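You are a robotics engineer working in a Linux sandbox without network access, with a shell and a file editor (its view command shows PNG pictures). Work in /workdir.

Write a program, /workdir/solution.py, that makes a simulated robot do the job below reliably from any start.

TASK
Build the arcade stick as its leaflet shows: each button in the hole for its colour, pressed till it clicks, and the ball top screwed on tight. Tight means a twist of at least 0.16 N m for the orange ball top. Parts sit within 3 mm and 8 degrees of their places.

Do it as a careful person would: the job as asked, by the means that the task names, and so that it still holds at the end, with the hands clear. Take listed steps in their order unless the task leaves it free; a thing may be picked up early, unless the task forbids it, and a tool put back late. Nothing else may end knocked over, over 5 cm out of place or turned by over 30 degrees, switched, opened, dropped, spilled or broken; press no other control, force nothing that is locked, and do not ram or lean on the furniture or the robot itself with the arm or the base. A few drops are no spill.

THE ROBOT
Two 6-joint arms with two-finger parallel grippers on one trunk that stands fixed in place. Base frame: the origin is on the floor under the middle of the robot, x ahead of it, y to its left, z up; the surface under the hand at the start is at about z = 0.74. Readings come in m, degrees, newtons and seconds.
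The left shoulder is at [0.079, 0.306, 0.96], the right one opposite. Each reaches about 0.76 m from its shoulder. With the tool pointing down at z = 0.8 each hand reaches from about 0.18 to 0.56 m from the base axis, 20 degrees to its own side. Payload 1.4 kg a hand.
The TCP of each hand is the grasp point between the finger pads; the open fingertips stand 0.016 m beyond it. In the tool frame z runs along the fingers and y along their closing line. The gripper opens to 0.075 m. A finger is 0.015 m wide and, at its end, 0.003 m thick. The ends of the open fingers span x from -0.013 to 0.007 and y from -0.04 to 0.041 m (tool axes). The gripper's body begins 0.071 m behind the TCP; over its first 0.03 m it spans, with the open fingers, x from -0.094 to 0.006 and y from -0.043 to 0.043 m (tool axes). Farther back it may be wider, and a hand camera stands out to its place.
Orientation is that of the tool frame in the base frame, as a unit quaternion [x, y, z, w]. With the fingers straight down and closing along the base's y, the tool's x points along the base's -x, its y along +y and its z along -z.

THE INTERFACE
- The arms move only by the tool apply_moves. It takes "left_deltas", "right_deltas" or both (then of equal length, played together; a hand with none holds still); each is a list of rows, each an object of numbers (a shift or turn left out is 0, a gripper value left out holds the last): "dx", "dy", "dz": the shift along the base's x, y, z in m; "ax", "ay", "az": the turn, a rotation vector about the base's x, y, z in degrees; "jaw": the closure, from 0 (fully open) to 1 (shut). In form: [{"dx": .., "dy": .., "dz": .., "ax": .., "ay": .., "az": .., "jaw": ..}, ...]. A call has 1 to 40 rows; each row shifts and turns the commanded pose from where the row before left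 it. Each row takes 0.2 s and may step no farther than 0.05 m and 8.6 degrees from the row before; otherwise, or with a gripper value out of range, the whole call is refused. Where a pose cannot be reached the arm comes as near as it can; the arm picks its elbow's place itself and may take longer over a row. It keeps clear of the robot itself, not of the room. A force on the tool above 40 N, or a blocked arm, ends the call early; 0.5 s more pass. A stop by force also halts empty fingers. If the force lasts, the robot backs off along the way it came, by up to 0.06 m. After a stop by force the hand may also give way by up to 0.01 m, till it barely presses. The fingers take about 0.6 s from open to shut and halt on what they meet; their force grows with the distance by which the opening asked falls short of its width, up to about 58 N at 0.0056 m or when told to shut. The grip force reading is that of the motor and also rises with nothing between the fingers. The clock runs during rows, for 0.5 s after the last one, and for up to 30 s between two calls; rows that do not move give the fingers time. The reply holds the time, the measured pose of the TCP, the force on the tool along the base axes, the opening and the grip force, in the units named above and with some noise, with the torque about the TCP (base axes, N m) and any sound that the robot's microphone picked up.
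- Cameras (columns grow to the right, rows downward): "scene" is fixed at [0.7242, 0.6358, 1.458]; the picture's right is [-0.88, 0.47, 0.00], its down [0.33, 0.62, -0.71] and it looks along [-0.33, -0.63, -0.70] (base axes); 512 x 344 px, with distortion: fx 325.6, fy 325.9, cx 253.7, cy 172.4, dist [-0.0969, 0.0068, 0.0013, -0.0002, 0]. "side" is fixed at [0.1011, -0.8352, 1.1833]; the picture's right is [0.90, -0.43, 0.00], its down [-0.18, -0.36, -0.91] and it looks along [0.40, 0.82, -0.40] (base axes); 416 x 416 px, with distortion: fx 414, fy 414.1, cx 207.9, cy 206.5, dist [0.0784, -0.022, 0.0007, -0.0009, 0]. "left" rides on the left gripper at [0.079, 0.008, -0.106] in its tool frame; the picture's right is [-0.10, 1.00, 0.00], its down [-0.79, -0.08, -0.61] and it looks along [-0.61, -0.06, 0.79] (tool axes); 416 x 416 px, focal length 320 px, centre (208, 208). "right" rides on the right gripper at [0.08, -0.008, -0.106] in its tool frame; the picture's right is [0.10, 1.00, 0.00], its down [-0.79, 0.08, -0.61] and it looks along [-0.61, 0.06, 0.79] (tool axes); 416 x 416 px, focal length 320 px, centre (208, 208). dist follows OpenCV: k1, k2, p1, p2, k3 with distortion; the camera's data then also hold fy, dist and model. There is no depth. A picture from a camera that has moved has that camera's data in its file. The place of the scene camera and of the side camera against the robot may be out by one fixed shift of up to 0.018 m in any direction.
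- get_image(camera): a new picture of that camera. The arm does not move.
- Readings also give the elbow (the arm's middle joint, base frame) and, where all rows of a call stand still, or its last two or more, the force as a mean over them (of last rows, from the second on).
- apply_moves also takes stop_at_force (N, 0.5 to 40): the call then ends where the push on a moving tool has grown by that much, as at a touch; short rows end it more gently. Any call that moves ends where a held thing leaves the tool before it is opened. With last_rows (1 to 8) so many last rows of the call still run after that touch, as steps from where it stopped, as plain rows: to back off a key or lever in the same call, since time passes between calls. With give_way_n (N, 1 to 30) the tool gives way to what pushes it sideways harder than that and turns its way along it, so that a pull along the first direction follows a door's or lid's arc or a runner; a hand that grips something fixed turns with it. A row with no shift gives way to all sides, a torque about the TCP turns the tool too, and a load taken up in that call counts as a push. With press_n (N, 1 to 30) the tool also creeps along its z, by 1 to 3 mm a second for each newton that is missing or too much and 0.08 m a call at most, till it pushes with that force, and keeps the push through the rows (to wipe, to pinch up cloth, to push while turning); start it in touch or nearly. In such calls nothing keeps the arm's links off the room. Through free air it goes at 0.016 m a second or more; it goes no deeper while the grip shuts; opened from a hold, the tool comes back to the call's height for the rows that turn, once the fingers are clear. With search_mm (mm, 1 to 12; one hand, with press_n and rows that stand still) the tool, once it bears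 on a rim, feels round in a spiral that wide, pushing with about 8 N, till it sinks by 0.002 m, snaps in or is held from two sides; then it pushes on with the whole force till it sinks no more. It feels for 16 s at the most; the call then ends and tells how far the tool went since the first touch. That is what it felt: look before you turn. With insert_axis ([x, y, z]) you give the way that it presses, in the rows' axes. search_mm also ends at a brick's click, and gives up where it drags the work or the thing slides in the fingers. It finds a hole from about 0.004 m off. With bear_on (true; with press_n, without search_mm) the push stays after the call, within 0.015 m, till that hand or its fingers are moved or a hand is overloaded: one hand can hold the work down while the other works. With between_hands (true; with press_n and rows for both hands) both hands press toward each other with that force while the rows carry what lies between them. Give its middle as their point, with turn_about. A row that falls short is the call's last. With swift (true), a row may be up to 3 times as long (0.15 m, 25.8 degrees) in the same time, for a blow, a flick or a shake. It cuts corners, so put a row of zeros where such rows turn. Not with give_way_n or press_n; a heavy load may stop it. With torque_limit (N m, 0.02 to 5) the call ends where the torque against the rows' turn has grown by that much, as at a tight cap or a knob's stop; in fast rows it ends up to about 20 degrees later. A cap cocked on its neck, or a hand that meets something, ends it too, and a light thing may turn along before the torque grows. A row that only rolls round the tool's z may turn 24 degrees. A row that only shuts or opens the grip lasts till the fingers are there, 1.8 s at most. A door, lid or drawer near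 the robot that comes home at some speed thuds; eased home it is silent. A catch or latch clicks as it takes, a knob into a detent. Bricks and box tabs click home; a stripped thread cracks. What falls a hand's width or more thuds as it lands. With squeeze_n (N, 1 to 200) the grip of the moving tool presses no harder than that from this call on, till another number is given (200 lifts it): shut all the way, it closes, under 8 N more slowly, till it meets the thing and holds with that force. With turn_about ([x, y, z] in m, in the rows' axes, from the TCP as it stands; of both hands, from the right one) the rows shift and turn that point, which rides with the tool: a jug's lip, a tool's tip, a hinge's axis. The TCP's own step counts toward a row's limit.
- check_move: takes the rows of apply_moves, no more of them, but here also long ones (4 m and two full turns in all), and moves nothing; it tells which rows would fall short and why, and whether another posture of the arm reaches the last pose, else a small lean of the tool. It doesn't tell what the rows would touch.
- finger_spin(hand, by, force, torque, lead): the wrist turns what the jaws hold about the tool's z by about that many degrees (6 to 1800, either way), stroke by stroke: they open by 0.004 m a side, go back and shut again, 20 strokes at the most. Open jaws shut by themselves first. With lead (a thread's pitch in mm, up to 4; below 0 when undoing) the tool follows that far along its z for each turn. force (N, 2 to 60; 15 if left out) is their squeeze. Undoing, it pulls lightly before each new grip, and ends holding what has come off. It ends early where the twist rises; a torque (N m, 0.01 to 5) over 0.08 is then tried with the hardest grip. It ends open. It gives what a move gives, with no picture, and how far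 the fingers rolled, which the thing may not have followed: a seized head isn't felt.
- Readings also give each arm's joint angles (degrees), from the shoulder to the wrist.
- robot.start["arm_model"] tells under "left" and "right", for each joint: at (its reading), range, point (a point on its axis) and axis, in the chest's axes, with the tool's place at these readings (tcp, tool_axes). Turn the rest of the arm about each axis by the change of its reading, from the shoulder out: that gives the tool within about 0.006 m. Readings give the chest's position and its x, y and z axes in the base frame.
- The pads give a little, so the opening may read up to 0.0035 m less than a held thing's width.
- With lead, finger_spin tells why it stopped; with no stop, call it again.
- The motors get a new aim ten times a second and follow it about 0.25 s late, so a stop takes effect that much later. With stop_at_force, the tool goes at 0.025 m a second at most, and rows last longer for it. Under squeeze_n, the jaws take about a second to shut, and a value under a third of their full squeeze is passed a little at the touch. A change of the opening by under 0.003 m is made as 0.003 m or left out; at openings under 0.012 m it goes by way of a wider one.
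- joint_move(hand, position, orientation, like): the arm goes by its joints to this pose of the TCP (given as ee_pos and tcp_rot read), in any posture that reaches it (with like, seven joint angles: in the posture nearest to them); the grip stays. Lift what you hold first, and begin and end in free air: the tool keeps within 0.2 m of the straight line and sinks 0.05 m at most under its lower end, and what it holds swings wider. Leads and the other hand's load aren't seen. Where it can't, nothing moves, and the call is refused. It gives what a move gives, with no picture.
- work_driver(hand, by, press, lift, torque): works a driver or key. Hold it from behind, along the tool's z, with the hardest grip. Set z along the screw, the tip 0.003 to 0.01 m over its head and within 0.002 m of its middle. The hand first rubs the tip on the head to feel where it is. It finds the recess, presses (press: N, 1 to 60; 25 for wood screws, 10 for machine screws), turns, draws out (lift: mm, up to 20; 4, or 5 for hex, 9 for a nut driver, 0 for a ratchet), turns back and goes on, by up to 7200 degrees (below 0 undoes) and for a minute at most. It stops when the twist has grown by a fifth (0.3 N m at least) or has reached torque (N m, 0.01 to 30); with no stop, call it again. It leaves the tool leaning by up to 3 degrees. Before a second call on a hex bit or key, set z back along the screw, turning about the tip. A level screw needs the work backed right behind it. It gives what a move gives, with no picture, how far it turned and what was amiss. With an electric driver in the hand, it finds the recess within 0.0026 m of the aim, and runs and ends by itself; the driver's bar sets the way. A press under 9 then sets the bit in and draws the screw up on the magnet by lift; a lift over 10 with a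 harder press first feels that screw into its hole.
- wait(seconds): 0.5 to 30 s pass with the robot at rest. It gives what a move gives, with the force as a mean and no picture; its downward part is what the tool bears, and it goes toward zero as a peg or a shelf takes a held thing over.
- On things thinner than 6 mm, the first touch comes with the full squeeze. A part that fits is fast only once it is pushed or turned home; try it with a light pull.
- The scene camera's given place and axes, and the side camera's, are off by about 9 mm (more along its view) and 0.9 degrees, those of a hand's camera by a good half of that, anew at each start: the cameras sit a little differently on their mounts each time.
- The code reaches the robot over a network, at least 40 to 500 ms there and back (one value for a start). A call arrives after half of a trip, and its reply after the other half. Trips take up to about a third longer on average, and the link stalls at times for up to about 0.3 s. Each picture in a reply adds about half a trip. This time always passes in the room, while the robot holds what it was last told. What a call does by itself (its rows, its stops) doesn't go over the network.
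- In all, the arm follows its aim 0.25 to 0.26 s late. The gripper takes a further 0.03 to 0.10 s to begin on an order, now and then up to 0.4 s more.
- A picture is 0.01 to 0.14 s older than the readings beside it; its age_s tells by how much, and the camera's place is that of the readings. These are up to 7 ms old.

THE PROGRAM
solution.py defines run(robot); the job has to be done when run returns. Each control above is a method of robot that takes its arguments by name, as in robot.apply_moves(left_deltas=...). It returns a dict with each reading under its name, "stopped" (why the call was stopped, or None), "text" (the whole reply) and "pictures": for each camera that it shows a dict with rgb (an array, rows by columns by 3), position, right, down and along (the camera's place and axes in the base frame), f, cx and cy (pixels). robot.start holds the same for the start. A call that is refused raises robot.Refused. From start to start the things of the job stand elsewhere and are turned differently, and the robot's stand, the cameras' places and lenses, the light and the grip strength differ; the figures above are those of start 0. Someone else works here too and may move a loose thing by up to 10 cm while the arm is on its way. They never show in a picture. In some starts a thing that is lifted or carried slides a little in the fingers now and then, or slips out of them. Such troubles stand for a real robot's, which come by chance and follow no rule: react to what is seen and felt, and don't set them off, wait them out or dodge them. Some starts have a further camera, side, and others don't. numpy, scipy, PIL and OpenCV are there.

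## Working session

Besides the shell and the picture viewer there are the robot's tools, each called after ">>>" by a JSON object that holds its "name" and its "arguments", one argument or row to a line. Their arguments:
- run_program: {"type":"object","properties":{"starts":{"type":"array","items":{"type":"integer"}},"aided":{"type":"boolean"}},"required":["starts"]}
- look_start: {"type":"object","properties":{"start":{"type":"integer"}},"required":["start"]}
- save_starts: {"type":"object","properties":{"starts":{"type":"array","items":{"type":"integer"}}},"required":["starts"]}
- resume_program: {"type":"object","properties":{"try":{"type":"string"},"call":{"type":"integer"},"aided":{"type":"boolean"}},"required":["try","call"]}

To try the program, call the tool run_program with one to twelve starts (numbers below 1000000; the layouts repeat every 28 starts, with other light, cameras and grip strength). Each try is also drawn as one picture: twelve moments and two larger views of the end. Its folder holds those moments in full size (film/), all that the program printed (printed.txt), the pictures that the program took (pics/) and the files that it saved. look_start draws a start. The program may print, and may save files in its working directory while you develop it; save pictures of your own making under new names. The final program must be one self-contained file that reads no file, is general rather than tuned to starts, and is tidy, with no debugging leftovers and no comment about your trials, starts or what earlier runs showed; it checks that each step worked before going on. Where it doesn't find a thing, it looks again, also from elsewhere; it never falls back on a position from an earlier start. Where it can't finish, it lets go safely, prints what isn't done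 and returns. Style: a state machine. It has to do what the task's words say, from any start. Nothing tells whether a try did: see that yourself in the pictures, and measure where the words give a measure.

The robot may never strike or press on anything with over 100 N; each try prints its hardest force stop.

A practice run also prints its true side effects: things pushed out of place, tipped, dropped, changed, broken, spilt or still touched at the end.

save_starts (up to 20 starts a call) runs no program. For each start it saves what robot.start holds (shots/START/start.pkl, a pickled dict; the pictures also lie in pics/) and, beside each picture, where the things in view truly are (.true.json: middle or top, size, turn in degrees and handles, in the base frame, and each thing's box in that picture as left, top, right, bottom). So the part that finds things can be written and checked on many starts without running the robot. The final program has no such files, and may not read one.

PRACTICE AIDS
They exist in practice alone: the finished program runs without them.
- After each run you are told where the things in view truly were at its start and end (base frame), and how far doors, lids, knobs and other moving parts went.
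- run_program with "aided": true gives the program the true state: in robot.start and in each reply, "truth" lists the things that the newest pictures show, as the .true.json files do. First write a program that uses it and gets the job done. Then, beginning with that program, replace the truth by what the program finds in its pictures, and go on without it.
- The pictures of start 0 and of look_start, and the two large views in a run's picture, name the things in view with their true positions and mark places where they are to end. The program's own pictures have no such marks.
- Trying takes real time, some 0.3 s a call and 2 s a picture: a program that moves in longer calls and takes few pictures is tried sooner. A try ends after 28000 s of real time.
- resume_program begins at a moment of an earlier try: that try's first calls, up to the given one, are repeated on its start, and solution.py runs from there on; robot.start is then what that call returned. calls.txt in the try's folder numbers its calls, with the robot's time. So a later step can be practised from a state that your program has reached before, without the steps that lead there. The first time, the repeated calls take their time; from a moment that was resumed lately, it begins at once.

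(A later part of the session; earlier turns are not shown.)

```bash
cd /workdir && cat src/m4b_find.py
```

```text
# ---------------------------------------------------------------------------------------------
# Finding the loose parts, and what else is on the table

# Colours, as log(red / green) and log(blue / green), with their spreads.
TINTS = {'red': (1.25, -0.4, 0.4, 0.4), 'yellow': (0.23, -1.7, 0.2, 0.65),
         'green': (-0.7, -0.8, 0.4, 0.4), 'blue': (-0.35, 0.55, 0.35, 0.35),
         'purple': (0.6, 0.7, 0.3, 0.4), 'orange': (0.75, -1.5, 0.2, 0.6),
         'white': (0.04, -0.1, 0.13, 0.22), 'black': (0.18, -0.28, 0.35, 0.5),
         'wood': (0.23, -0.42, 0.13, 0.22), 'brown': (0.3, -0.22, 0.2, 0.25)}
LIT_WOOD = np.array([0.24, 0, -0.37])      # the table with its sheen, as log(colour / green)

# For each kind of part: its colour, the height at which to look for it, the radius of a spot
# that it fills, and a radius beyond it (mm).
LOOKS = {**{f'{colour} button': (colour, 20, 11, 28)
            for colour in ('red', 'yellow', 'green', 'blue', 'purple', 'white')},
         'ball top': ('orange', 20, 11, 28), 'dust washer': ('white', 11, 20, 32),
         'shaft cover': ('black', 11, 8, 24), 'palm rest': ('brown', 11, 0, 0)}

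PATCH = CELL * np.moveaxis(np.mgrid[-28:29, -28:29], 0, -1)


def averaged(image, region):
    """For each cell of a map, its mean over a region of the PATCH round that cell."""
    margin = min(np.argwhere(region).min(), len(region) - 1 - np.argwhere(region).max())
    kernel = np.float32(region[margin:len(region) - margin, margin:len(region) - margin])
    return cv2.filter2D(np.float32(image), -1, kernel / kernel.sum(), borderType=cv2.BORDER_CONSTANT)


def ring(inner, outer):
    return (length(PATCH) >= inner) & (length(PATCH) <= outer)


def likeness(logs, shown, colour):
    """How much (up to 1) a map, given by the logarithms of its colours, shows a colour."""
    if colour == 'brown':
        return np.clip(logs @ [5, -10, 5], -1, 0.5)
    red, blue, red_spread, blue_spread = TINTS[colour]
    like = np.exp(-((logs[..., 0] - logs[..., 1] - red) / red_spread) ** 2
                  - ((logs[..., 2] - logs[..., 1] - blue) / blue_spread) ** 2)
    if colour in ('white', 'black'):
        light, around = logs[..., 2] if colour == 'white' else logs.max(2), ring(25 * MM, 45 * MM)
        contrast = light - averaged(light * shown, around) / (averaged(shown, around) + 1e-4)
        like = like * np.clip(2 * contrast if colour == 'white' else -1.5 * contrast - 0.3, 0, 1)
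    return like


def in_sight(view, points, bench):
    """Whether the view shows points, which the case or the robot's body may hide."""
    toward = unit(view.eye - points)
    shown = view.shows(view.project(points), 3) & (toward[..., 2] > np.sin(17 * DEG))
    points, toward, clear = points[shown], toward[shown], True
    for solid in (bench.case_solid(), PLATFORM):
        for height in solid.pose[2, 3] + solid.half[2] * np.array([-0.7, 0.2, 0.95]):
            way = np.maximum(height - points[:, 2:], 0) / toward[:, 2:]
            clear = clear & (solid.distance(points + way * toward) > 0)
    shown[shown] = clear
    return shown


def beyond_case(bench, places):
    return (abs((places - bench.case[:2, 3]) @ bench.case[:2, :2]) - CASE_HALF).max(-1)


def ground(bench, places):
    """The level of the table, or of the case's top, at places."""
    return TABLE + CASE_HEIGHT * (beyond_case(bench, places) < 0)


def colour_maps(views, bench, height, colours):
    """Maps of colours, as the views show them at a height over the ground; and where they do."""
    points = np.dstack([MAP_POINTS, ground(bench, MAP_POINTS) + height])
    sums, total = np.zeros((len(colours),) + points.shape[:2]), np.zeros(points.shape[:2])
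    for view in views:
        shown = in_sight(view, points, bench)
        image = sample(cv2.GaussianBlur(view.rgb, (0, 0), 1), view.project(points), cv2.INTER_LINEAR)
        weight = shown * (0.3 / length(points - view.eye)) ** 2
        sums += [weight * likeness(np.log(image + 8), shown, colour) for colour in colours]
        total += weight
    return dict(zip(colours, sums / (total + 0.1))), total > 0


def spot_votes(image, inner, outer):
    """How much a spot stands out against all sides."""
    sector = np.rint(bearing(PATCH) / (30 * DEG)) % 12
    sides = [averaged(image, ring(outer, outer + 14 * MM) & (sector == k)) for k in range(12)]
    return averaged(image, ring(0, inner)) - np.max(sides, 0)


def bar_votes(image, yaw):
    """How much a bar of the palm rest's size stands out against both sides."""
    local = PATCH @ turn('z', yaw)[:2, :2]
    beyond = (abs(local) - REST.half[:2]).max(-1)
    sides = [averaged(image, (beyond > 0) & (beyond < 25 * MM) & (sign * local[..., 1] > 0))
             for sign in (-1, 1)]
    return averaged(image, beyond < 0) - np.max(sides, 0)


def likely_places(views, bench, names):
    """For each kind of part, where the views seem to show it: each a place and a yaw, the best first."""
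    maps = {}
    for height in {LOOKS[name][1] for name in names}:
        colours = sorted({LOOKS[name][0] for name in names if LOOKS[name][1] == height})
        maps[height], seen = colour_maps(views, bench, height * MM, colours + ['wood'])
    floor = (maps[height]['wood'] > 0.15) | ~seen | (beyond_case(bench, MAP_POINTS) < 0)
    free = ((length(MAP_POINTS[..., None, :] - ARM_BASES).min(-1) < 0.77)
            & (abs(beyond_case(bench, MAP_POINTS)) > 6 * MM))
    for solid in bench.on_case():
        free &= solid.distance(np.dstack([MAP_POINTS, np.full(free.shape, solid.pose[2, 3])])) > 4 * MM
    holes = carry(bench.case, np.pad(np.vstack([SMALL_HOLES, BIG_HOLES]), [(0, 0), (0, 1)]))[:, :2]
    places = {}
    for name in names:
        colour, height, inner, outer = LOOKS[name]
        if inner:
            votes = spot_votes(maps[height][colour], inner * MM, outer * MM)[None]
        else:
            votes = np.array([bar_votes(maps[height][colour], yaw) for yaw in np.arange(0, 180, 5) * DEG])
        best = votes.max(0) * free * averaged(floor, ring(30 * MM, 60 * MM))
        if colour == 'black':
            best *= length(MAP_POINTS[..., None, :] - holes).min(-1) > 26 * MM
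        cells = np.argwhere((best == cv2.dilate(best, np.ones((9, 9)))) & (best > 0.12))
        places[name] = [(MAP_POINTS[i, j], votes[:, i, j].argmax() * np.pi / len(votes))
                        for i, j in cells[np.argsort(-best[tuple(cells.T)])][:12]]
    return places


def unobstructed(view, bench, points, part=None):
    """The view with those things masked that stand between it and the points of a part."""
    points = points[::len(points) // 24 + 1]
    way = points[:, None] + (view.eye - points)[:, None] * np.linspace(0.12, 1, 30)[:, None] ** 1.5
    return view.without(solid.corners() for solid in bench.things(part) + [PLATFORM]
                        if solid.distance(way).min() < 0 < solid.distance(points).mean())


def best_views(views, bench, points, count, part=None):
    """The views that show the points of a part best, taken from places apart from each other."""
    middle, chosen = points.mean(0), []
    merits = [in_sight(view, points, bench).mean() ** 2 / length(middle - view.eye) for view in views]
    for k in np.argsort(merits)[::-1]:
        if merits[k] > max(0.3 * max(merits), 0.5) and len(chosen) < count and all(
                length(views[k].eye - view.eye) > 30 * MM for view in chosen):
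            view = unobstructed(views[k], bench, points, part)
            chosen += [view] * bool(view.shows(view.project(points), 2, BY_THING).mean() > 0.5)
    return chosen


def has_colour(view, points, colour, background):
    """Whether the view shows the colour within the points, rather than that of the background."""
    inside = cv2.fillConvexPoly(0 * view.hidden, cv2.convexHull(np.int32(view.project(points))), 1)
    around = cv2.dilate(inside, np.ones((25, 25))) - inside
    inside, around = (view.rgb[mask > view.hidden] for mask in (inside, around))
    if not len(inside) or not len(around):
        return False
    logs = np.log(np.median(inside, 0) + 8)
    contrast = logs.mean() - np.log(np.percentile(around, 30) + 8)
    if colour in (background, 'black'):
        return contrast > 0 if colour == background else contrast < -0.15
    own, other = (length(logs[::2] - logs[1] - TINTS[name][:2]) for name in (colour, background))
    return own < 1.4 * other


def fit_in_views(views, shape, guess, draws):
    """Fits a part to one view after the other; its score is then the mean over the views."""
    scores = []
    for view in views:
        blur = transfer(view.eye, guess.pose[:3, 3]) @ view.arm.doubt(view.q)
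        guess = fit_part(view, shape, guess, draws, blur)
        scores.append(guess.merit)
        if max(scores) < 0.2 * len(scores):
            break
    guess.score = sum(scores) / (len(views) + 0.3)
    return guess


def resting_guesses(shape, place, yaw, level):
    """The ways in which a part may lie at a place, the usual one first."""
    levels = [level + RAILS_HEIGHT, level] if shape is WASHER and level == TABLE else [level]
    ways = [(yaw, tilt, level) for level in levels for tilt in shape.stands]
    ways += [(turned, tilt, level) for tilt in shape.lies
             for turned in np.arange(0, 180 if shape.reversible else 360, 30) * DEG]
    for turned, tilt, level in ways:
        middle = shift(*place) @ turn('z', turned) @ turn('y', tilt)
        pose = shape.resting(middle @ shift(z=-shape.height / 2), level)
        swing = 10 * DEG if tilt in shape.lies else 3 * DEG * (shape is REST)
        pivot = transfer(np.r_[place, level], pose[:3, 3])
        yield Guess(pose, pivot @ columns(6 * MM, 6 * MM, 0.5 * MM, 0, 0, swing))


def examine(views, bench, shape, place, yaw, habit, part=None):
    """How the views show a part to lie at about a place; or None.

    habit is the edge score by which the usual way of lying is preferred to the others.
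    """
    guesses = list(resting_guesses(shape, place, yaw, ground(bench, place)))
    views = best_views(views, bench, carry(guesses[0].pose, shape.hull()), 3, part)
    if not views:
        return None
    fits = [fit_in_views(views, shape, guess, 6) for guess in guesses]
    for fit in fits[1:]:
        fit.score -= habit
    return max(fits, key=lambda fit: fit.score)


def find_parts(views, bench, names, habit):
    """Looks for a loose part for each of the names, and notes on the bench those that it finds."""
    kinds = [name for name in LOOKS if name in names]
    for name, places in likely_places(views, bench, kinds).items():
        shape, count, fits = SHAPES[name], names.count(name), []
        for place, yaw in places:
            taken = [part.place for part in bench.loose] + [fit.pose[:3, 3] for fit in fits if fit.score > 0.4]
            if sum(fit.score > 0.55 for fit in fits) < count and all(
                    length(place - other[:2]) > 22 * MM for other in taken):
                fits += filter(None, [examine(views, bench, shape, place, yaw, habit)])
        fits = sorted((fit for fit in fits if fit.score > 0.38), key=lambda fit: -fit.score)
        bench.loose += [Part(name, shape, fit, 'button' in name and fit.score > 0.5 and tilt_of(fit.pose) < DEG)
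                        for fit in fits[:count]]


def find_hole(views, bench, centre, expected):
    """The direction of the hole of the ball with that centre: as the views show it, else as expected."""
    rng = np.random.default_rng(0)
    directions = unit(rng.normal(size=(6000, 3)))
    across = unit(np.cross(directions, rng.normal(size=(6000, 3))))
    rim = circle(1, 0, 8)[:, :2] @ np.stack([across, np.cross(directions, across)], 1)
    mouths = centre + BALL.middle[2] * directions
    sums, total = 0, 0.3
    for view in views:
        fit = fit_in_views([view], BALL, Guess(shift(*centre - BALL.middle), columns(MM, MM, MM, 0, 0, 0)), 1)
        places = mouths + fit.seen[:3, 3] + BALL.middle - centre
        red = np.log(cv2.GaussianBlur(view.rgb[..., 0], (0, 0), 0.8) + 8)
        inner, outer = (sample(red, view.project(places[:, None] + radius * rim), cv2.INTER_LINEAR)
                        for radius in (1.6 * MM, 5 * MM))
        facing = (unit(view.eye - places) * directions).sum(1)
        weight = np.clip(facing - 0.3, 0, 1) * in_sight(view, places, bench) * (fit.score > 0.25)
        sums, total = sums + weight * (outer.min(1) - inner.mean(1)), total + weight
    darkness = sums / total
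    if np.max(darkness) < 0.12:
        return expected
    near = directions @ directions[darkness.argmax()] > np.cos(20 * DEG)
    return unit(np.maximum(darkness - darkness.max() / 2, 0) * near @ directions)


def shows_underside(views, rest):
    """Whether the views show the palm rest's grey underside where its wooden top should be."""
    top, shares = carry(rest, REST.hull() * [0.9, 0.5, 0] + REST.height * UP), []
    for view in views:
        warmth, pixels = np.log((view.rgb[..., 0] + 8) / (view.rgb[..., 2] + 8)), view.project(top)
        shares += list(sample(warmth, pixels[None])[0][view.shows(pixels, 2)] / np.percentile(warmth, 70))
    return np.median(shares or 1) < 0.3


def along_rails(views, washer):
    """The washer's pose, turned so that its x runs along the rails on which it lies."""
    foot = shift(*washer[:2, 3], TABLE)

    def merit(yaw):
        board = foot @ turn('z', yaw) @ shift(y=-RAILS_PLACE)
        doubt = transfer(foot[:3, 3], board[:3, 3]) @ columns(MM, MM, 0, 0, 0, 3 * DEG)
        fits = [fit_part(view, BOARD, Guess(board, doubt), draws=3) for view in views]
        return sum(fit.merit for fit in fits), np.mean([
            yaw + step_between(board, fit.pose)[5] for fit in fits])

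    _, yaw = max(map(merit, np.arange(0, 360, 8) * DEG))
    return shift(*washer[:3, 3]) @ turn('z', yaw)


def case_in(view, bench):
    """The case as the view shows it between what stands on it, near where it is thought to be."""
    view = view.without(solid.corners() for solid in bench.on_case())
    return fit_case(view, Guess(bench.case, columns(MM, MM, 0, 0, 0, 0.3 * DEG)))


def fit_at_seat(view, bench, step, leeway):
    """Whether the view shows a part in its seat, at most leeway short of home; and if it rather
    shows the part hanging above that, how."""
    height = step.home + leeway / 2
    head, seat = step.shape.head, step.seat(bench.case, height)
    points = carry(seat, head.hull())
    case = case_in(view.without([points]), bench)
    if case is None or not view.shows(view.project(points), 2).mean() > 0.3:
        return False, None
    there, swing = step.seat(case.pose, height), DEG * (head is REST)
    view = unobstructed(view, bench, points)
    play = columns(*leeway / 3 * UP + (0.6 * MM if case.matched > 40 else 1.2 * MM), 0, 0, swing / 2)
    home = fit_part(view, head, Guess(there, play), draws=4)
    raised = shift(z=(step.rims[0] - height) / 2) @ there
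    tilts = transfer(carry(raised, head.middle[None])[0], raised[:3, 3]) @ columns(0, 0, 0, 5 * DEG, 5 * DEG, swing)
    slack = np.c_[columns(0.8 * MM, 0.8 * MM, (step.rims[0] - height) / 3, 0, 0, 0), tilts[:, :3 * (head is not BALL)]]
    askew = fit_part(view, head, Guess(raised, slack), draws=60)
    for fit in (home, askew):
        fit.score *= has_colour(view, carry(fit.seen, head.hull()), LOOKS[step.name][0], 'white')
    if home.score > max(0.28, askew.score - 0.12) and home.surprise < 4:
        return True, None
    askew.pose = bench.case @ invert(case.pose) @ askew.pose
    return False, askew if askew.score > 0.4 else None


def hull_of(cells):
    """The cells of the map within the convex hull of some."""
    hull = np.zeros(cells.shape, np.uint8)
    return cv2.fillConvexPoly(hull, cv2.convexHull(np.int32(np.argwhere(cells)[:, ::-1])), 1) > 0


def colour_cast(views, bench, points):
    """By how much (as logarithms) a camera's views show the wood at these points off its usual colour."""
    logs = np.vstack([np.log(sample(view.rgb, view.project(points)[None], cv2.INTER_LINEAR)[0] + 8)
                      [in_sight(view, points, bench)] for view in views])
    return np.median(logs - logs[:, 1:2], 0) - LIT_WOOD


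class Terrain:
    """Where the table is bare, and how high the things that are no part of the job may be."""

    def __init__(self, views, bench):
        points = np.dstack([MAP_POINTS, np.full(MAP_POINTS.shape[:2], TABLE + 10 * MM)])
        room = np.min([solid.distance(points) for solid in bench.things()], 0)
        known = room < 18 * MM
        self.firm = hull_of(known)         # between things that stand on it, the table is surely there
        points[..., 2] = TABLE
        casts = {arm: colour_cast([view for view in views if view.arm is arm], bench, points[self.firm][::7])
                 for arm in {view.arm for view in views}}
        wood, seen = np.zeros(known.shape), np.zeros(known.shape, bool)
        for view in views:
            view = view.without(carry(part.guess.pose, part.shape.hull()) for part in bench.loose
                                if view.frames(view.project(part.place), -40))
            shown = in_sight(view, points, bench)
            logs = np.log(sample(view.rgb, view.project(points), cv2.INTER_LINEAR) + 8)
            shown &= logs.mean(2) > 3.2
            wood = np.maximum(wood, shown * likeness(logs - casts[view.arm], shown, 'wood'))
            seen |= shown
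        labels, _ = ndimage.label(ndimage.binary_opening(ndimage.median_filter(wood, 3) > 0.4) | known)
        self.bare = labels == np.bincount(labels[known]).argmax()
        taken = ndimage.binary_opening(seen & ~self.bare & hull_of(self.bare))
        taken = ndimage.binary_propagation(taken & (room > 60 * MM), mask=taken)       # not mere shadows
        heights = taken * (25 * MM + 2 * CELL * ndimage.distance_transform_edt(taken))
        levels = np.arange(27) * 2 * CELL
        self.field = 2 * CELL * ndimage.distance_transform_edt(
            ndimage.maximum_filter(heights, 2)[::2, ::2, None] <= levels)
        self.bounds = np.r_[MAP_CORNER, TABLE] + np.outer([0, 2 * CELL], self.field.shape)

    def distance(self, points):
        cells = np.moveaxis(points - self.bounds[0], -1, 0) / (2 * CELL)
        return ndimage.map_coordinates(self.field, cells, order=1, cval=1.0) - CELL

    def is_bare(self, points):
        return ndimage.map_coordinates(self.bare, ((points[:, :2] - MAP_CORNER) / CELL).T, order=0)


def free_places(bench, solids, needed):
    """Places spread over the bare table, near the case, with so much room round them."""
    room = CELL * ndimage.distance_transform_edt(bench.terrain.bare)
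    points = np.dstack([MAP_POINTS, np.full(room.shape, TABLE + 10 * MM)])
    for solid in solids:
        room = np.minimum(room, solid.distance(points))
    reach = length(MAP_POINTS[..., None, :] - ARM_BASES).min(-1)
    merit = np.minimum(room, needed + 30 * MM) - 0.3 * abs(reach - 0.38) - 0.1 * beyond_case(bench, MAP_POINTS)
    merit[(room < needed) | (abs(reach - 0.4) > 0.2) | (MAP_POINTS[..., 0] < 0.2) | ~bench.terrain.firm] = -np.inf
    places = []
    while len(places) < 12 and merit.max() > -np.inf:
        places.append(MAP_POINTS[np.unravel_index(merit.argmax(), merit.shape)])
        merit[length(MAP_POINTS - places[-1]) < 80 * MM] = -np.inf
    return places


def spots_for(bench, part, lying):
    """Poses in which a part can be set down: standing, and if need be on its side."""
    shape, solids = part.shape, bench.solids(part)
    if bench.rack is not None:
        if shape is WASHER and not lying:
            return [bench.rack]
        solids.append(drum(bench.rack, 90 * MM, -0.1, 0.1))
    places = free_places(bench, solids, min(length(shape.hull()[:, :2]).max(), 55 * MM) + 25 * MM)
    ways = [(place, yaw * DEG, 0.0) for place in places for yaw in range(0, 180, 20 if shape is REST else 180)]
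    if lying:
        ways += [(place, yaw * DEG, tilt) for place in places[:3] for yaw in range(0, 360, 45)
                 for tilt in ((np.pi / 2,) if shape in (BALL, REST) else shape.lies)]
    spots = [shape.resting(shift(*place) @ turn('z', yaw) @ turn('y', tilt) @ shift(z=-shape.height / 2), TABLE)
             for place, yaw, tilt in ways]
    if shape is REST:
        line = np.linspace(-1, 1, 12)[:, None] * [REST.half[0], 0, 0] + REST.middle
        spots = [spot for spot in spots
                 if min(solid.distance(carry(spot, line)).min() for solid in solids) > 40 * MM
                 and bench.terrain.is_bare(carry(spot, line)).all()]
    return spots
```

```bash
cd /workdir && cat src/m5_hand.py
```

```text
# ---------------------------------------------------------------------------------------------
# What a hand can do

class Setback(Exception):
    """Something did not go as planned."""


HARDEST = 200              # N; asks for the gripper's full force
STILL = np.zeros(6)
PROBE = 10 * MM            # how far a part is sent past a rim, to tell whether it follows
FEELING = 0.5              # N; the push with which a part feels its way in, for each mm of rubbing
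TWIST = 0.8 * DEG          # of the palm rest as it feels for its pegs, for each mm of rubbing
FINGERTIP = 16 * MM        # beyond the TCP
BALL_OPENING = BALL.width + 20 * MM
BALL_TORQUE = 0.3          # N m; well above the 0.16 that make the ball tight
MOST_BALL_TURNS = 7
SHAFT_OPENING = 32 * MM
DRAG_GIVE = 7 * MM         # by which the hand falls behind its readings as it slides the case


class Hand:
    """An arm at work on the bench. The part that it holds has its guess in the tool's frame."""

    def __init__(self, arm, bench):
        self.arm, self.bench = arm, bench
        self.part, self.parked, self.tours = None, False, 0
        self.target = None         # the tool's pose at the work that it last set out for

    # -- getting about

    def look(self):
        reply = self.arm.link.call('get_image', camera=self.arm.side)
        return View(reply['pictures'][self.arm.side], self.arm)

    def balls(self, opening=None):
        balls = hand_balls(self.arm, max(self.arm.opening, opening or 0))
        if self.part:
            points = carry(self.part.guess.pose, self.part.shape.hull())
            balls = np.vstack([balls, np.c_[points, np.zeros(len(points))]])
        return balls

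    def expect(self, stopped):
        if stopped:
            raise Setback(f'the {self.arm.side} arm {stopped}')

    def travel(self, pose, opening=None):
        arm, self.parked = self.arm, False
        arm.get_in_step()
        for margin in (18 * MM, 8 * MM):
            path = find_path(arm, arm.q, arm.joints_for(pose), self.balls(opening),
                             self.bench.solids(), margin)
            if path is not None:
                break
        else:
            raise Setback(f'the {arm.side} arm finds no free way')
        self.expect(arm.follow(path, opening=opening))
        if length(step_between(arm.command, arm.reading) / np.repeat([25 * MM, 6 * DEG], 3)) > 1:
            arm.in_step = False
            raise Setback(f'the {arm.side} arm falls short')

    def come_above(self, tool, opening=None, height=HOVER):
        self.target = tool
        self.travel(shift(*way_up(tool) * height) @ tool, opening)

    def rise(self, height=HOVER):
        """Lifts the tool, as far as the arm reaches."""
        arm = self.arm
        q = arm.joints_for(rigid(np.eye(3), np.linspace(0, height, 6)[:, None] * way_up(arm.pose)) @ arm.pose)
        self.expect(arm.follow(q[:max(np.cumprod(arm.slack(q) > 0).sum(), 2)]))

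    def station(self, heading, reach, height, pitch):
        """A pose of the tool round the arm's base; the heading counts toward the arm's own side."""
        heading *= np.sign(self.arm.chain.base[1]) * DEG
        place = self.arm.chain.base + [reach * np.cos(heading), reach * np.sin(heading), height]
        return tool_pose(place, heading, pitch * DEG)

    def park(self):
        if not self.parked:
            self.travel(self.station(60, 0.24, 1.0, 0))
            self.parked = True

    def views_from(self, poses):
        """Looks from those of the poses that the hand can get to."""
        for pose in poses:
            try:
                self.travel(pose, None if self.part else FULL_OPENING)
            except Setback:
                continue
            yield self.look()

    def views_of(self, target, nearest, count):
        self.tours += 1
        return self.views_from(vantages(self.arm, self.balls(FULL_OPENING), self.bench.solids(),
                                        target, nearest, count, self.tours))

    def survey(self, swing):
        """Looks all round from high up; swing (degrees) turns the whole tour."""
        rounds = (0.25, 0.95, -17), (0.24, 1.03, 6), (0.41, 0.97, 12)
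        return self.views_from(self.station(heading + swing, *pose)
                               for k, pose in enumerate(rounds)
                               for heading in range(100 - 12 * k, -55, -35)[::(-1) ** k])

    def get_clear(self):
        """Lifts the hand off what it may touch, with its part if it still holds that freely."""
        if self.part and (self.has_lost() or self.part.shape is BALL and self.is_caught()):
            self.part = None
        if not self.part:
            self.arm.grip(self.arm.opening + FINGER_ROOM)
        self.rise(np.clip(TABLE + 0.16 - self.arm.pose[2, 3], 0, 0.08))

    # -- taking and leaving parts

    def watch(self, part, drift):
        """Measures a loose part anew, after the camera may have drifted by these steps (columns)."""
        points = carry(part.guess.pose, part.shape.hull())
        view = unobstructed(self.look(), self.bench, points, part)
        drift = transfer(view.eye, part.guess.pose[:3, 3]) @ drift
        part.guess = part.guess.widened(drift * np.repeat([[1], [0]], 3, 0))
        if part.shape is not REST and view.shows(view.project(points), 2, BY_THING).mean() < 0.6:
            return
        fit = fit_part(view, part.shape, part.guess)
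        coloured = has_colour(view, carry(fit.seen, part.shape.hull()), LOOKS[part.name][0], 'wood')
        if fit.merit + fit.score * coloured < 0.3:
            self.bench.loose.remove(part)
            raise Setback(f'the {part.name} is not where it was seen')
        part.guess = fit

    def take(self, part, tool):
        arm, shape = self.arm, part.shape
        grasp, up = invert(part.guess.pose) @ tool, way_up(tool)
        self.come_above(tool, shape.width + FINGER_ROOM)
        self.watch(part, np.c_[arm.doubt(arm.q), columns(3 * MM, 3 * MM, 0, 0, 0, 0)])
        for height in (18 * MM, 0, 0):
            target = shift(*up * height) @ part.guess.pose @ grasp
            if length(target[:3, 3] - arm.pose[:3, 3]) > 2 * MM:
                self.expect(arm.descend(target))
                self.watch(part, arm.play(arm.q))
        self.bench.loose.remove(part)
        self.expect(arm.grip(0, squeeze_n=HARDEST))
        if not shape.width / 2 < arm.opening < shape.width + 2 * MM:
            raise Setback(f'the fingers have missed the {part.name}')
        self.part = Part(part.name, shape, squared(shape, part.guess.carried(invert(arm.pose))))
        self.loosen(0.6 * MM, DEG)
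        self.rise()

    def loosen(self, slide, tilt):
        """Allows for the held part having slid between the pads and turned about their line."""
        pivot = transfer(self.part.place, self.part.guess.pose[:3, 3])
        self.part.guess = self.part.guess.widened(columns(slide, 0.3 * MM, slide, 0, 0, 0),
                                                  pivot @ columns(0, 0, 0, 0.5 * DEG, tilt, 0.5 * DEG))

    def has_lost(self):
        return self.arm.opening < self.part.shape.width / 2

    def held_in(self, view, blind=False):
        """The held part as the view shows it; failing that and if blind, as it is thought to be."""
        part = self.part
        if self.has_lost():
            raise Setback(f'the {part.name} has slipped out')
        fit = fit_part(view, part.shape, part.guess.carried(view.tool))
        if fit.score < 0.25 or fit.surprise > 3.5:
            self.loosen(3 * MM, 10 * DEG)
            fit = fit_part(view, part.shape, part.guess.carried(view.tool), draws=120)
            if fit.score < 0.2 and blind:
                return part.guess.carried(view.tool)
            if fit.score < 0.2:
                raise Setback(f'the {part.name} cannot be made out in the fingers')
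            part.guess = fit.carried(invert(view.tool))
            self.loosen(0.3 * MM, DEG)
        return fit

    def try_other_foot(self):
        """Takes another side of the held ball for the one with the hole, which may lie hidden."""
        guess = self.part.guess
        pitch = 45 * DEG * (tilt_of(guess.pose) > np.pi - 22 * DEG)
        guess.pose = shift(*self.part.place) @ invert(tool_pose(np.zeros(3), 0, pitch)) @ shift(*-BALL.middle)

    def let_go(self):
        part, self.part = self.part, None
        self.expect(self.arm.grip(part.shape.width + FINGER_ROOM))
        self.rise()

    def lay_down(self):
        """Lowers the part on to whatever is under it, and lets go."""
        self.arm.descend(shift(z=TABLE - self.arm.pose[2, 3]) @ self.arm.pose, stop_at_force=5)
        self.let_go()

    def set_down(self, tool):
        """Sets the part on the table, where it would be with the tool at this pose."""
        arm, part = self.arm, self.part
        spot = tool @ part.guess.pose
        self.come_above(tool)
        view = self.look()
        inside = invert(view.tool) @ self.held_in(view, blind=True).pose
        self.expect(arm.descend(shift(z=-3 * MM) @ spot @ invert(inside)))
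        left = displaced(spot, step_between(spot, arm.pose @ inside) * [1, 1, 0, 0, 0, 1])
        guess = Guess(left, columns(MM, MM, 0.5 * MM, 0, 0, 2 * DEG * (part.shape is REST)))
        steady = part.shape is REST or part.shape is not BALL and tilt_of(left) < DEG
        self.bench.loose.append(Part(part.name, part.shape, guess, studied=steady))
        self.let_go()

    # -- fitting parts

    def aim(self, step):
        """Looks at the held part and the case. Returns the tool's pose, as a function of the
        part's height, that has the part above its seat."""
        view = self.look()
        held = self.held_in(view)
        case = case_in(view.without([carry(held.seen, step.shape.hull())]), self.bench)
        if case is None or case.sought > 30 and case.share < 0.5:
            raise Setback('the case is not where it was seen')
        likes = step.seat(case.pose, 0) @ step.shape.likes
        seat = likes[(likes[:, :3, :3] * held.pose[:3, :3]).sum((1, 2)).argmax()]
        if step.shape is not REST:
            seat = seat @ turn('z', bearing((invert(seat) @ held.pose)[:3, 0]))
        tool = seat @ invert(held.pose) @ view.tool
        q = self.arm.joints_for(shift(z=step.release) @ tool)[None]
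        if self.arm.slack(q) < 0 or clearance(self.arm, q, hand_balls(self.arm, self.arm.opening),
                                              self.bench.solids()) < -3 * MM:
            raise Setback(f'the {step.name} has shifted too far in the fingers')
        return lambda height: shift(z=height) @ tool

    def feel_in(self, tool_at, rim, widths):
        """Lowers the part on to a rim and, if need be, rubs it about on it. True once it is past."""
        arm, rows, inside = self.arm, np.arange(1, 41), self.part.guess.pose
        for width in widths:
            if width:
                swell = width * np.sin(rows * np.pi / 40)
                spiral = swell * MM * np.exp(2j * np.pi * rows / 7 + 1j * width)
                twists = swell * TWIST * (self.part.shape is REST) * np.sin(2 * np.pi * rows / 11)
                poses = tool_at(rim) @ inside @ turn('z', twists) @ invert(inside)
                self.expect(arm.bear(shift(spiral.real, spiral.imag) @ poses, -FEELING * width * UP))
            self.expect(arm.descend(tool_at(rim - PROBE)))
            if arm.pose[2, 3] < tool_at(rim - PROBE / 3)[2, 3]:
                return True
        return False

    def is_caught(self):
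        """Whether the held part stays where it is under a light pull."""
        before = self.arm.pose
        self.expect(self.arm.go(shift(z=12 * MM) @ before, stride=3 * MM))
        return self.arm.pose[2, 3] - before[2, 3] < 4 * MM

    def insert(self, step, tool):
        """Puts the part into its seat, where it would be let go with the tool at this pose."""
        arm, top = self.arm, step.rims[0]
        above = shift(z=top - step.release) @ tool
        self.come_above(tool, height=top - step.release + 25 * MM)
        for widths in ((0, 3, 4.5), (0, 4, 6), (0, 5, 7)):
            self.expect(arm.descend(shift(z=12 * MM) @ above))
            tool_at = self.aim(step)
            if all(self.feel_in(tool_at, rim, widths[step.shape is REST:]) for rim in step.rims) or (
                    step.shape is BALL and self.is_caught()):
                self.expect(arm.descend(tool_at(step.release)))
                return self.let_go()
            above = tool_at(top)
            self.expect(arm.go(shift(z=22 * MM) @ above, stride=5 * MM))
        raise Setback(f'the {step.name} does not go in')

    def press(self, tool):
        """Presses with the shut fingers, harder and harder. True once something has clicked."""
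        arm = self.arm
        tool = tool @ shift(x=np.clip(35 * MM * tool[2, 0], -6 * MM, 6 * MM))      # to their lowest edge
        self.come_above(tool, 0, 20 * MM)
        self.expect(arm.descend(tool))
        arm.link.sounds.clear()
        for force in (15, 21, 28):
            ramp = force * np.r_[np.linspace(0, 1, 8), 1, 1, 0.6, 0.3, 0]
            self.expect(arm.bear(np.tile(tool, (len(ramp), 1, 1)), -ramp[:, None] * UP))
            if clicked := any('snap' in sound or 'click' in sound for sound in arm.link.sounds):
                break
        self.rise(35 * MM)
        return clicked

    def come_to(self, tool, opening):
        """Goes down to a pose that is meant against the case. Returns the correction that it needed."""
        self.come_above(tool, opening)
        case = case_in(self.look(), self.bench)
        if case is None or case.sought > 30 and case.share < 0.5:
            raise Setback('the case is not where it was seen')
        correction = case.pose @ invert(self.bench.case)
        self.expect(self.arm.descend(correction @ tool))
        return correction

    def screw(self, stroke):
        """Turns the ball, stroke by stroke, till its twist has twice in a row stopped the hand at once."""
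        arm, reached, turned, stops = self.arm, len(stroke) // 2, 0, 0
        stroke = arm.joints_for(self.come_to(stroke[reached], BALL_OPENING) @ stroke)
        while stops < 2:
            if turned > MOST_BALL_TURNS * 360 * DEG:
                raise Setback('the ball top does not get tight')
            arm.get_in_step()
            self.expect(arm.follow(stroke[:reached + 1:2][::-1], swing=8.3 * DEG))
            self.expect(arm.rows([STILL], opening=0, squeeze_n=HARDEST))
            if abs(arm.opening - BALL.width) > 6 * MM:
                raise Setback('the fingers have missed the ball top')
            stopped = arm.follow(stroke, torque_limit=BALL_TORQUE) or ''
            reached = length(stroke - arm.q).argmin()
            arm.grip(BALL_OPENING)
            if 'torque' not in stopped and 'left the tool' not in stopped:
                self.expect(stopped)
            stops = stops + 1 if 'torque' in stopped and reached * HEADING_STEP < 40 * DEG else 0
            turned += max(reached * HEADING_STEP, 40 * DEG)
        self.rise()

    def drag(self, tool, way):
        """Slides the case over the table by its shaft, pulling harder till it has come along."""
        arm = self.arm
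        self.come_to(tool, SHAFT_OPENING)
        self.expect(arm.grip(0, squeeze_n=HARDEST))
        if not 5 * MM < arm.opening < 17 * MM:
            raise Setback('the fingers have missed the shaft')
        start, way = arm.pose, way + DRAG_GIVE * unit(way)
        for force in np.arange(0, 20, 1.5):
            self.expect(arm.bear((shift(*way) @ start)[None], force * unit(way), stride=3 * MM))
            if (arm.pose - start)[:3, 3] @ unit(way) > length(way) - 2 * MM:
                break
        self.expect(arm.grip(SHAFT_OPENING))
        self.rise()


def squared(shape, inside):
    """The guess at a part in the tool's frame, once the pads have centred and squared it."""
    middle, rotation = carry(inside.pose, shape.middle[None])[0], inside.pose[:3, :3]
    across = rotation @ unit(rotation[1] * shape.faces)
    swing = transfer(middle, inside.pose[:3, 3]) @ np.r_[0, -middle[1], 0, np.cross(across, [0, 1, 0])]
    return Guess(displaced(inside.pose, swing), inside.doubt * np.c_[[1, 0, 1, 1, 1, 1]])
```

```bash
cd /workdir && cat src/m6_builder.py
```

```text
# ---------------------------------------------------------------------------------------------
# The state machine

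ROUGH_SPREAD = np.array([20 * MM, 20 * MM, 0, 0, 0, 4 * DEG])    # of a first guess at the case's pose
ROUGH_DOUBT = columns(*ROUGH_SPREAD)
RING_MIDDLES = np.array([(*middle, 0) for middle, _ in RINGS])
MOST_SETBACKS = 9          # in one step
AWKWARD = 11               # the cost of a hold from which on it pays to slide the case
MOST_SLIDES = 3            # in one step
MOST_SHIFT, MOST_SWING = 41 * MM, 18 * DEG      # of the case, from where it stood


def levelled(case):
    return shift(*case[:2, 3], TABLE + CASE_HEIGHT) @ turn('z', bearing(case[:3, 0]))


class Builder:
    """Each state is a method that returns the next state."""

    def __init__(self, robot):
        self.link, self.bench = Link(robot), Bench()
        self.hands = [Hand(Arm(self.link, side), self.bench) for side in SIDES]
        self.hand = self.hands[0]          # the one at work
        self.views, self.surveys = [], 0
        self.home = None                   # where the case stood before it was slid
        self.part = self.transfer = self.focus = None
        self.touched = False               # whether the step's part has been brought to its seat
        self.setbacks, self.insertions, self.slides = Counter(), Counter(), Counter()

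    def run(self):
        state = self.look_around
        while state:
            state = self.attempt(state)

    def attempt(self, state):
        try:
            return state()
        except (Setback, self.link.robot.Refused, np.linalg.LinAlgError) as setback:
            print(f'Setback: {setback}.')
            self.setbacks[self.progress] += 1
            return self.recover if self.setbacks[self.progress] <= MOST_SETBACKS else self.finish

    @property
    def progress(self):
        return len(self.bench.fitted)

    @property
    def step(self):
        return self.bench.steps[0]

    @property
    def arms(self):
        """The arms, the one at work first."""
        return [hand.arm for hand in sorted(self.hands, key=lambda hand: hand is not self.hand)]

    def use(self, arm):
        """Puts an arm to work, with the other out of its way."""
        for hand in self.hands:
            if hand.arm is not arm:
                hand.park()
        self.hand = next(hand for hand in self.hands if hand.arm is arm)
        return self.hand

    def hand_for(self, place):
        """The hand that is to look at a place."""
        return self.use(min(self.arms, key=lambda arm: length((place - arm.chain.base)[:2])
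                            + 0.06 * (arm is not self.hand.arm)))

    # -- getting to know the scene

    def look_around(self):
        swing = (0, 12, -10)[self.surveys % 3]
        self.views = [view for arm in self.arms for view in self.use(arm).survey(swing)]
        self.surveys += 1
        return self.find_case

    def sees_case(self, pose):
        """Looks closely for the case near a pose, and notes it if the printed rings bear it out."""
        self.bench.case, steps = pose, []
        for view in self.hand_for(pose[:3, 3]).views_of(pose[:3, 3], 0.27, 4):
            fit = fit_case(view, Guess(pose, ROUGH_DOUBT))
            if fit and fit.matched > 180 - 4 * self.progress and fit.share > 0.7 - 0.012 * self.progress:
                if self.bench.terrain and length(carry(fit.pose, RING_MIDDLES) - carry(pose, RING_MIDDLES)).max() < 2 * MM:
                    return True
                steps.append(step_between(pose, levelled(fit.pose)))
                self.views.append(view)
                if not view.arm.calibrated:
                    break
        if steps:
            self.bench.case = levelled(displaced(pose, np.median(steps, 0)))
        return bool(steps)

    def find_case(self):
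        self.hand.park()
        fixed = [View(self.link.call('get_image', camera=name)['pictures'][name])
                 for name in ('scene', 'side') if name in self.link.robot.start['pictures']]
        known = [] if self.bench.case is None else [self.bench.case]
        if any(map(self.sees_case, known)) or any(map(self.sees_case, case_candidates(fixed + self.views)[:5])):
            return self.calibrate
        self.bench.case = None
        raise Setback('the case is not to be seen')

    def calibrate(self):
        """Has each arm look at the case from many postures, and fits its errors to what it sees."""
        for arm in self.arms:
            rough, earlier = self.bench.case, [view for view in self.views if view.arm is arm]
            close = list(self.use(arm).views_of(rough[:3, 3], 0.2, 3 if arm.calibrated else 7))
            self.views += close
            if arm.calibrated:
                continue
            spread = ROUGH_SPREAD * (1e-3 if any(other.calibrated for other in self.arms) else 1)
            arm.sightings, arm.finger_fit = [], fit_fingers(arm, close + earlier[::4])
            for view in close + earlier:
                view.relocate()
                doubt = ROUGH_DOUBT / (1 + len(arm.sightings)) ** 2
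                sighting = sight_case(view, Guess(self.bench.case, doubt))
                if sighting:
                    arm.sightings.append(sighting)
                    self.bench.case = arm.calibrate(rough, spread)
            if not arm.calibrated:
                raise Setback(f'the {arm.side} arm cannot be calibrated')
        for view in self.views:
            view.relocate()
        return self.take_stock

    def take_stock(self):
        bench = self.bench
        bench.loose, bench.terrain = [], None
        find_parts(self.views, bench, bench.missing(), habit=0.1)
        bench.terrain = Terrain(self.views, bench)
        if bench.rack is None:
            bench.rack = next((part.guess.pose for part in bench.loose if part.shape is WASHER), None)
        return self.choose

    # -- fetching a part

    def choose(self):
        if not self.bench.steps:
            return self.finish
        seat = self.step.seat(self.bench.case)[:3, 3]
        parts = [part for part in self.bench.loose if part.name == self.step.name]
        if not parts:
            self.focus = seat
            raise Setback(f'the {self.step.name} is not to be seen')
        self.part = min(parts, key=lambda part: length(part.place - seat))
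        self.focus = self.part.place
        return self.plan if self.part.studied else self.study

    def study(self):
        """Looks at the part from several sides, to see just how it lies."""
        part, shape = self.part, self.part.shape
        views = list(self.hand_for(part.place).views_of(part.place, 0.14 + shape.hull()[:, 0].max(),
                                                        4 if shape is BALL else 2))
        fit = examine(views, self.bench, shape, part.place[:2], bearing(part.guess.pose[:3, 0]), 0.04, part)
        if fit is None or fit.score < 0.35:
            self.bench.loose.remove(part)
            raise Setback(f'the {part.name} is not where it was seen')
        foot = -part.guess.pose[:3, 2]
        part.guess, part.studied = fit, True
        if shape is WASHER and on_rails(fit.pose):
            self.bench.rack = fit.pose = along_rails(views, fit.pose)
        if shape is REST and shows_underside(views, fit.pose):
            fit.pose = fit.pose @ shift(z=shape.height) @ turn('x', np.pi)
        if shape is BALL:
            axis = -find_hole(views, self.bench, part.place, foot)
            turned = turn('z', bearing(axis)) @ turn('y', np.arctan2(length(axis[:2]), axis[2]))
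            fit.pose = shape.resting(shift(*part.place) @ turned @ shift(*-shape.middle),
                                     ground(self.bench, part.place[:2]))
        return self.plan

    def plan(self):
        bench, step, part = self.bench, self.step, self.part
        if self.slides[self.progress] < MOST_SLIDES and self.awkward_steps():
            self.slides[self.progress] += 1
            return self.make_room
        tilt = tilt_of(part.guess.pose)
        self.transfer = plan_transfer(
            self.arms, step, part.guess.pose, step.seat(bench.case, step.release),
            lambda: spots_for(bench, part, lying=tilt > 100 * DEG), bench.solids(part),
            direct=part.shape is not BALL or tilt < DEG)
        if self.transfer.cost == np.inf:
            bench.loose.remove(part)
            raise Setback(f'the {part.name} is out of reach')
        return self.pick

    def awkwardness(self, step, bench):
        """The cost of the harder end of a step: of taking its part, or of holding it at its seat."""
        part = self.part if step is self.step else next(
            (part for part in bench.loose if part.name == step.name), None)
        poses = [step.seat(bench.case, step.release)] + ([part.guess.pose] if part else [])
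        return max(min(holding_costs(arm, step.shape, pose, bench.solids(part))[0].min()
                       for arm in self.arms) for pose in poses)

    def awkward_steps(self):
        """The steps for which the case had better stand elsewhere. As the case is slid by its
        bare shaft, the steps after the cover are thought of in time."""
        steps = {BIG_BUTTON: [self.step], SMALL_BUTTON: [self.step],
                 COVER: self.bench.steps}.get(self.step.shape, [])
        return [step for step in steps if self.awkwardness(step, self.bench) > AWKWARD]

    def make_room(self):
        """Slides the case a little, if that brings a part or its seat within reach."""
        bench, steps = self.bench, self.awkward_steps()
        self.home = bench.case if self.home is None else self.home

        def cost(way):
            moved = bench.with_case(dragged(bench.case, way))
            step = step_between(self.home, moved.case)
            gap = min(moved.case_solid().distance(carry(part.guess.pose, part.shape.hull())).min()
                      for part in bench.loose)
            if way.any() and (length(step[:3]) > MOST_SHIFT or length(step[3:]) > MOST_SWING or gap < 6 * MM):
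                return np.inf
            return (sum(min(self.awkwardness(step, moved), 30) for step in steps)
                    + length(way) / (20 * MM) + 6 * max(1 - gap / (20 * MM), 0) * way.any())

        way = min([np.zeros(3), *np.vstack([circle(far * MM, 0, 18) for far in (8, 18, 28, 38)])], key=cost)
        handle = carry(bench.case, np.r_[STICK, 24 * MM][None])[0]
        touch = plan_touch(self.arms, handle, 6 * MM, SHAFT_OPENING, bench.solids())
        if not way.any() or touch is None:
            self.slides[self.progress] = MOST_SLIDES
            return self.plan
        self.use(touch[0]).drag(touch[1], way)
        bench.case = dragged(bench.case, way)
        return self.plan if self.sees_case(bench.case) else self.look_around

    def pick(self):
        self.use(self.transfer.arm).take(self.part, self.transfer.take)
        return self.bring if self.transfer.spot is None else self.hand_over

    def hand_over(self):
        """Sets the part down where it can be taken in a better way."""
        tool = plan_delivery(self.hand.arm, self.hand.part, self.transfer.spot, self.bench.solids())
        if tool is None:
            return self.put_aside
        self.hand.set_down(tool)
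        return self.choose

    def put_aside(self):
        hand, bench = self.hand, self.bench
        for lying in (False, True):
            tool = plan_delivery(hand.arm, hand.part, spots_for(bench, hand.part, lying), bench.solids())
            if tool is not None:
                hand.set_down(tool)
                return self.reassess
        raise Setback(f'there is no place for the {hand.part.name}')

    # -- fitting it

    def bring(self):
        hand, step = self.hand, self.step
        seat = step.seat(self.bench.case, step.release)
        tool = plan_delivery(hand.arm, hand.part, seat, self.bench.solids(), step.care)
        if self.insertions[hand.part] >= 2 and step.shape is BALL:
            hand.try_other_foot()
        if tool is None or self.insertions[hand.part] >= 2:
            return self.put_aside
        self.insertions[hand.part] += 1
        self.focus, self.touched = seat[:3, 3], True
        hand.insert(step, tool)
        return self.inspect

    def seated(self, leeway):
        """Whether the part is seen in its seat. If it is seen askew there, it is noted as loose."""
        step, fits = self.step, []
        seat = step.seat(self.bench.case)
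        for view in itertools.chain([self.hand.look()], self.views_of_seat(seat)):
            home, askew = fit_at_seat(view, self.bench, step, leeway)
            if home:
                return True
            fits += filter(None, [askew])
        if len(fits) > 1 and step.shape is not BALL:
            self.bench.loose.append(Part(step.name, step.shape, max(fits, key=lambda fit: fit.score), True))
        return False

    def views_of_seat(self, seat):
        yield from self.hand_for(seat[:3, 3]).views_of(seat[:3, 3], 0.17, 3)

    def inspect(self):
        if not self.seated(self.step.leeway):
            raise Setback(f'the {self.step.name} is not in its seat')
        return self.secure

    def secure(self):
        return {BIG_BUTTON: self.press, SMALL_BUTTON: self.press, BALL: self.screw}.get(self.step.shape, self.tick_off)

    def press(self):
        step = self.step
        cap = step.seat(self.bench.case)[:3, 3] + (step.shape.height + MM) * UP
        touch = plan_touch(self.arms, cap, FINGERTIP, 0, self.bench.solids())
        if touch is None or not self.use(touch[0]).press(touch[1]):
            raise Setback(f'the {step.name} has not clicked')
        return self.tick_off

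    def screw(self):
        step = self.step
        centre = step.seat(self.bench.case, (step.home + step.release) / 2)[:3, 3] + BALL.middle
        plan = plan_stroke(self.arms, centre, BALL_OPENING, self.bench.solids())
        if plan is None:
            raise Setback('no arm can turn the ball top')
        self.use(plan[0]).screw(plan[1])
        if not self.seated(0):
            raise Setback('the ball top is not down on the shaft')
        return self.tick_off

    def tick_off(self):
        print(f'Fitted: {self.step.name}.')
        self.bench.fitted.append(self.step)
        self.touched = False
        for hand in self.hands:
            hand.target, hand.arm.shunned = None, []
        return self.choose

    # -- when something has gone wrong

    def recover(self):
        """Gets the hand clear, and sees to it that the next try is made in another posture."""
        hand = self.hand
        if hand.part and hand.has_lost():
            self.focus = hand.arm.pose[:3, 3]
        elif hand.target is not None:
            hand.arm.shunned.append(hand.target)
        hand.target = None
        hand.get_clear()
        return self.bring if hand.part else self.reassess

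    def reassess(self):
        if self.bench.terrain is None or self.bench.case is None or not self.sees_case(self.bench.case):
            return self.look_around
        return self.search

    def search(self):
        """Looks for a part that is missing: in its seat, round the place of the trouble, all over."""
        bench, step = self.bench, self.step
        if self.touched and step.name in bench.missing() and self.seated(step.leeway):
            return self.secure
        if step.name in bench.missing():
            focus = np.r_[self.focus[:2], ground(bench, self.focus[:2])]
            find_parts(list(self.hand_for(focus).views_of(focus, 0.28, 4)), bench, bench.missing(), habit=0.04)
        return self.look_around if step.name in bench.missing() else self.choose

    def finish(self):
        """Sets down what is held, gets the hands out of the way and tells what is not done."""
        for action in (self.put_aside, self.put_aside, self.hand.lay_down):
            self.attempt(self.hand.get_clear)
            if self.hand.part is None:
                break
            self.attempt(action)
        for hand in self.hands:
            self.attempt(hand.park)
        left = ', '.join(step.name for step in self.bench.steps)
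        print(f'Not done: {left}.' if left else 'The arcade stick is built.')


def run(robot):
    Builder(robot).run()
```

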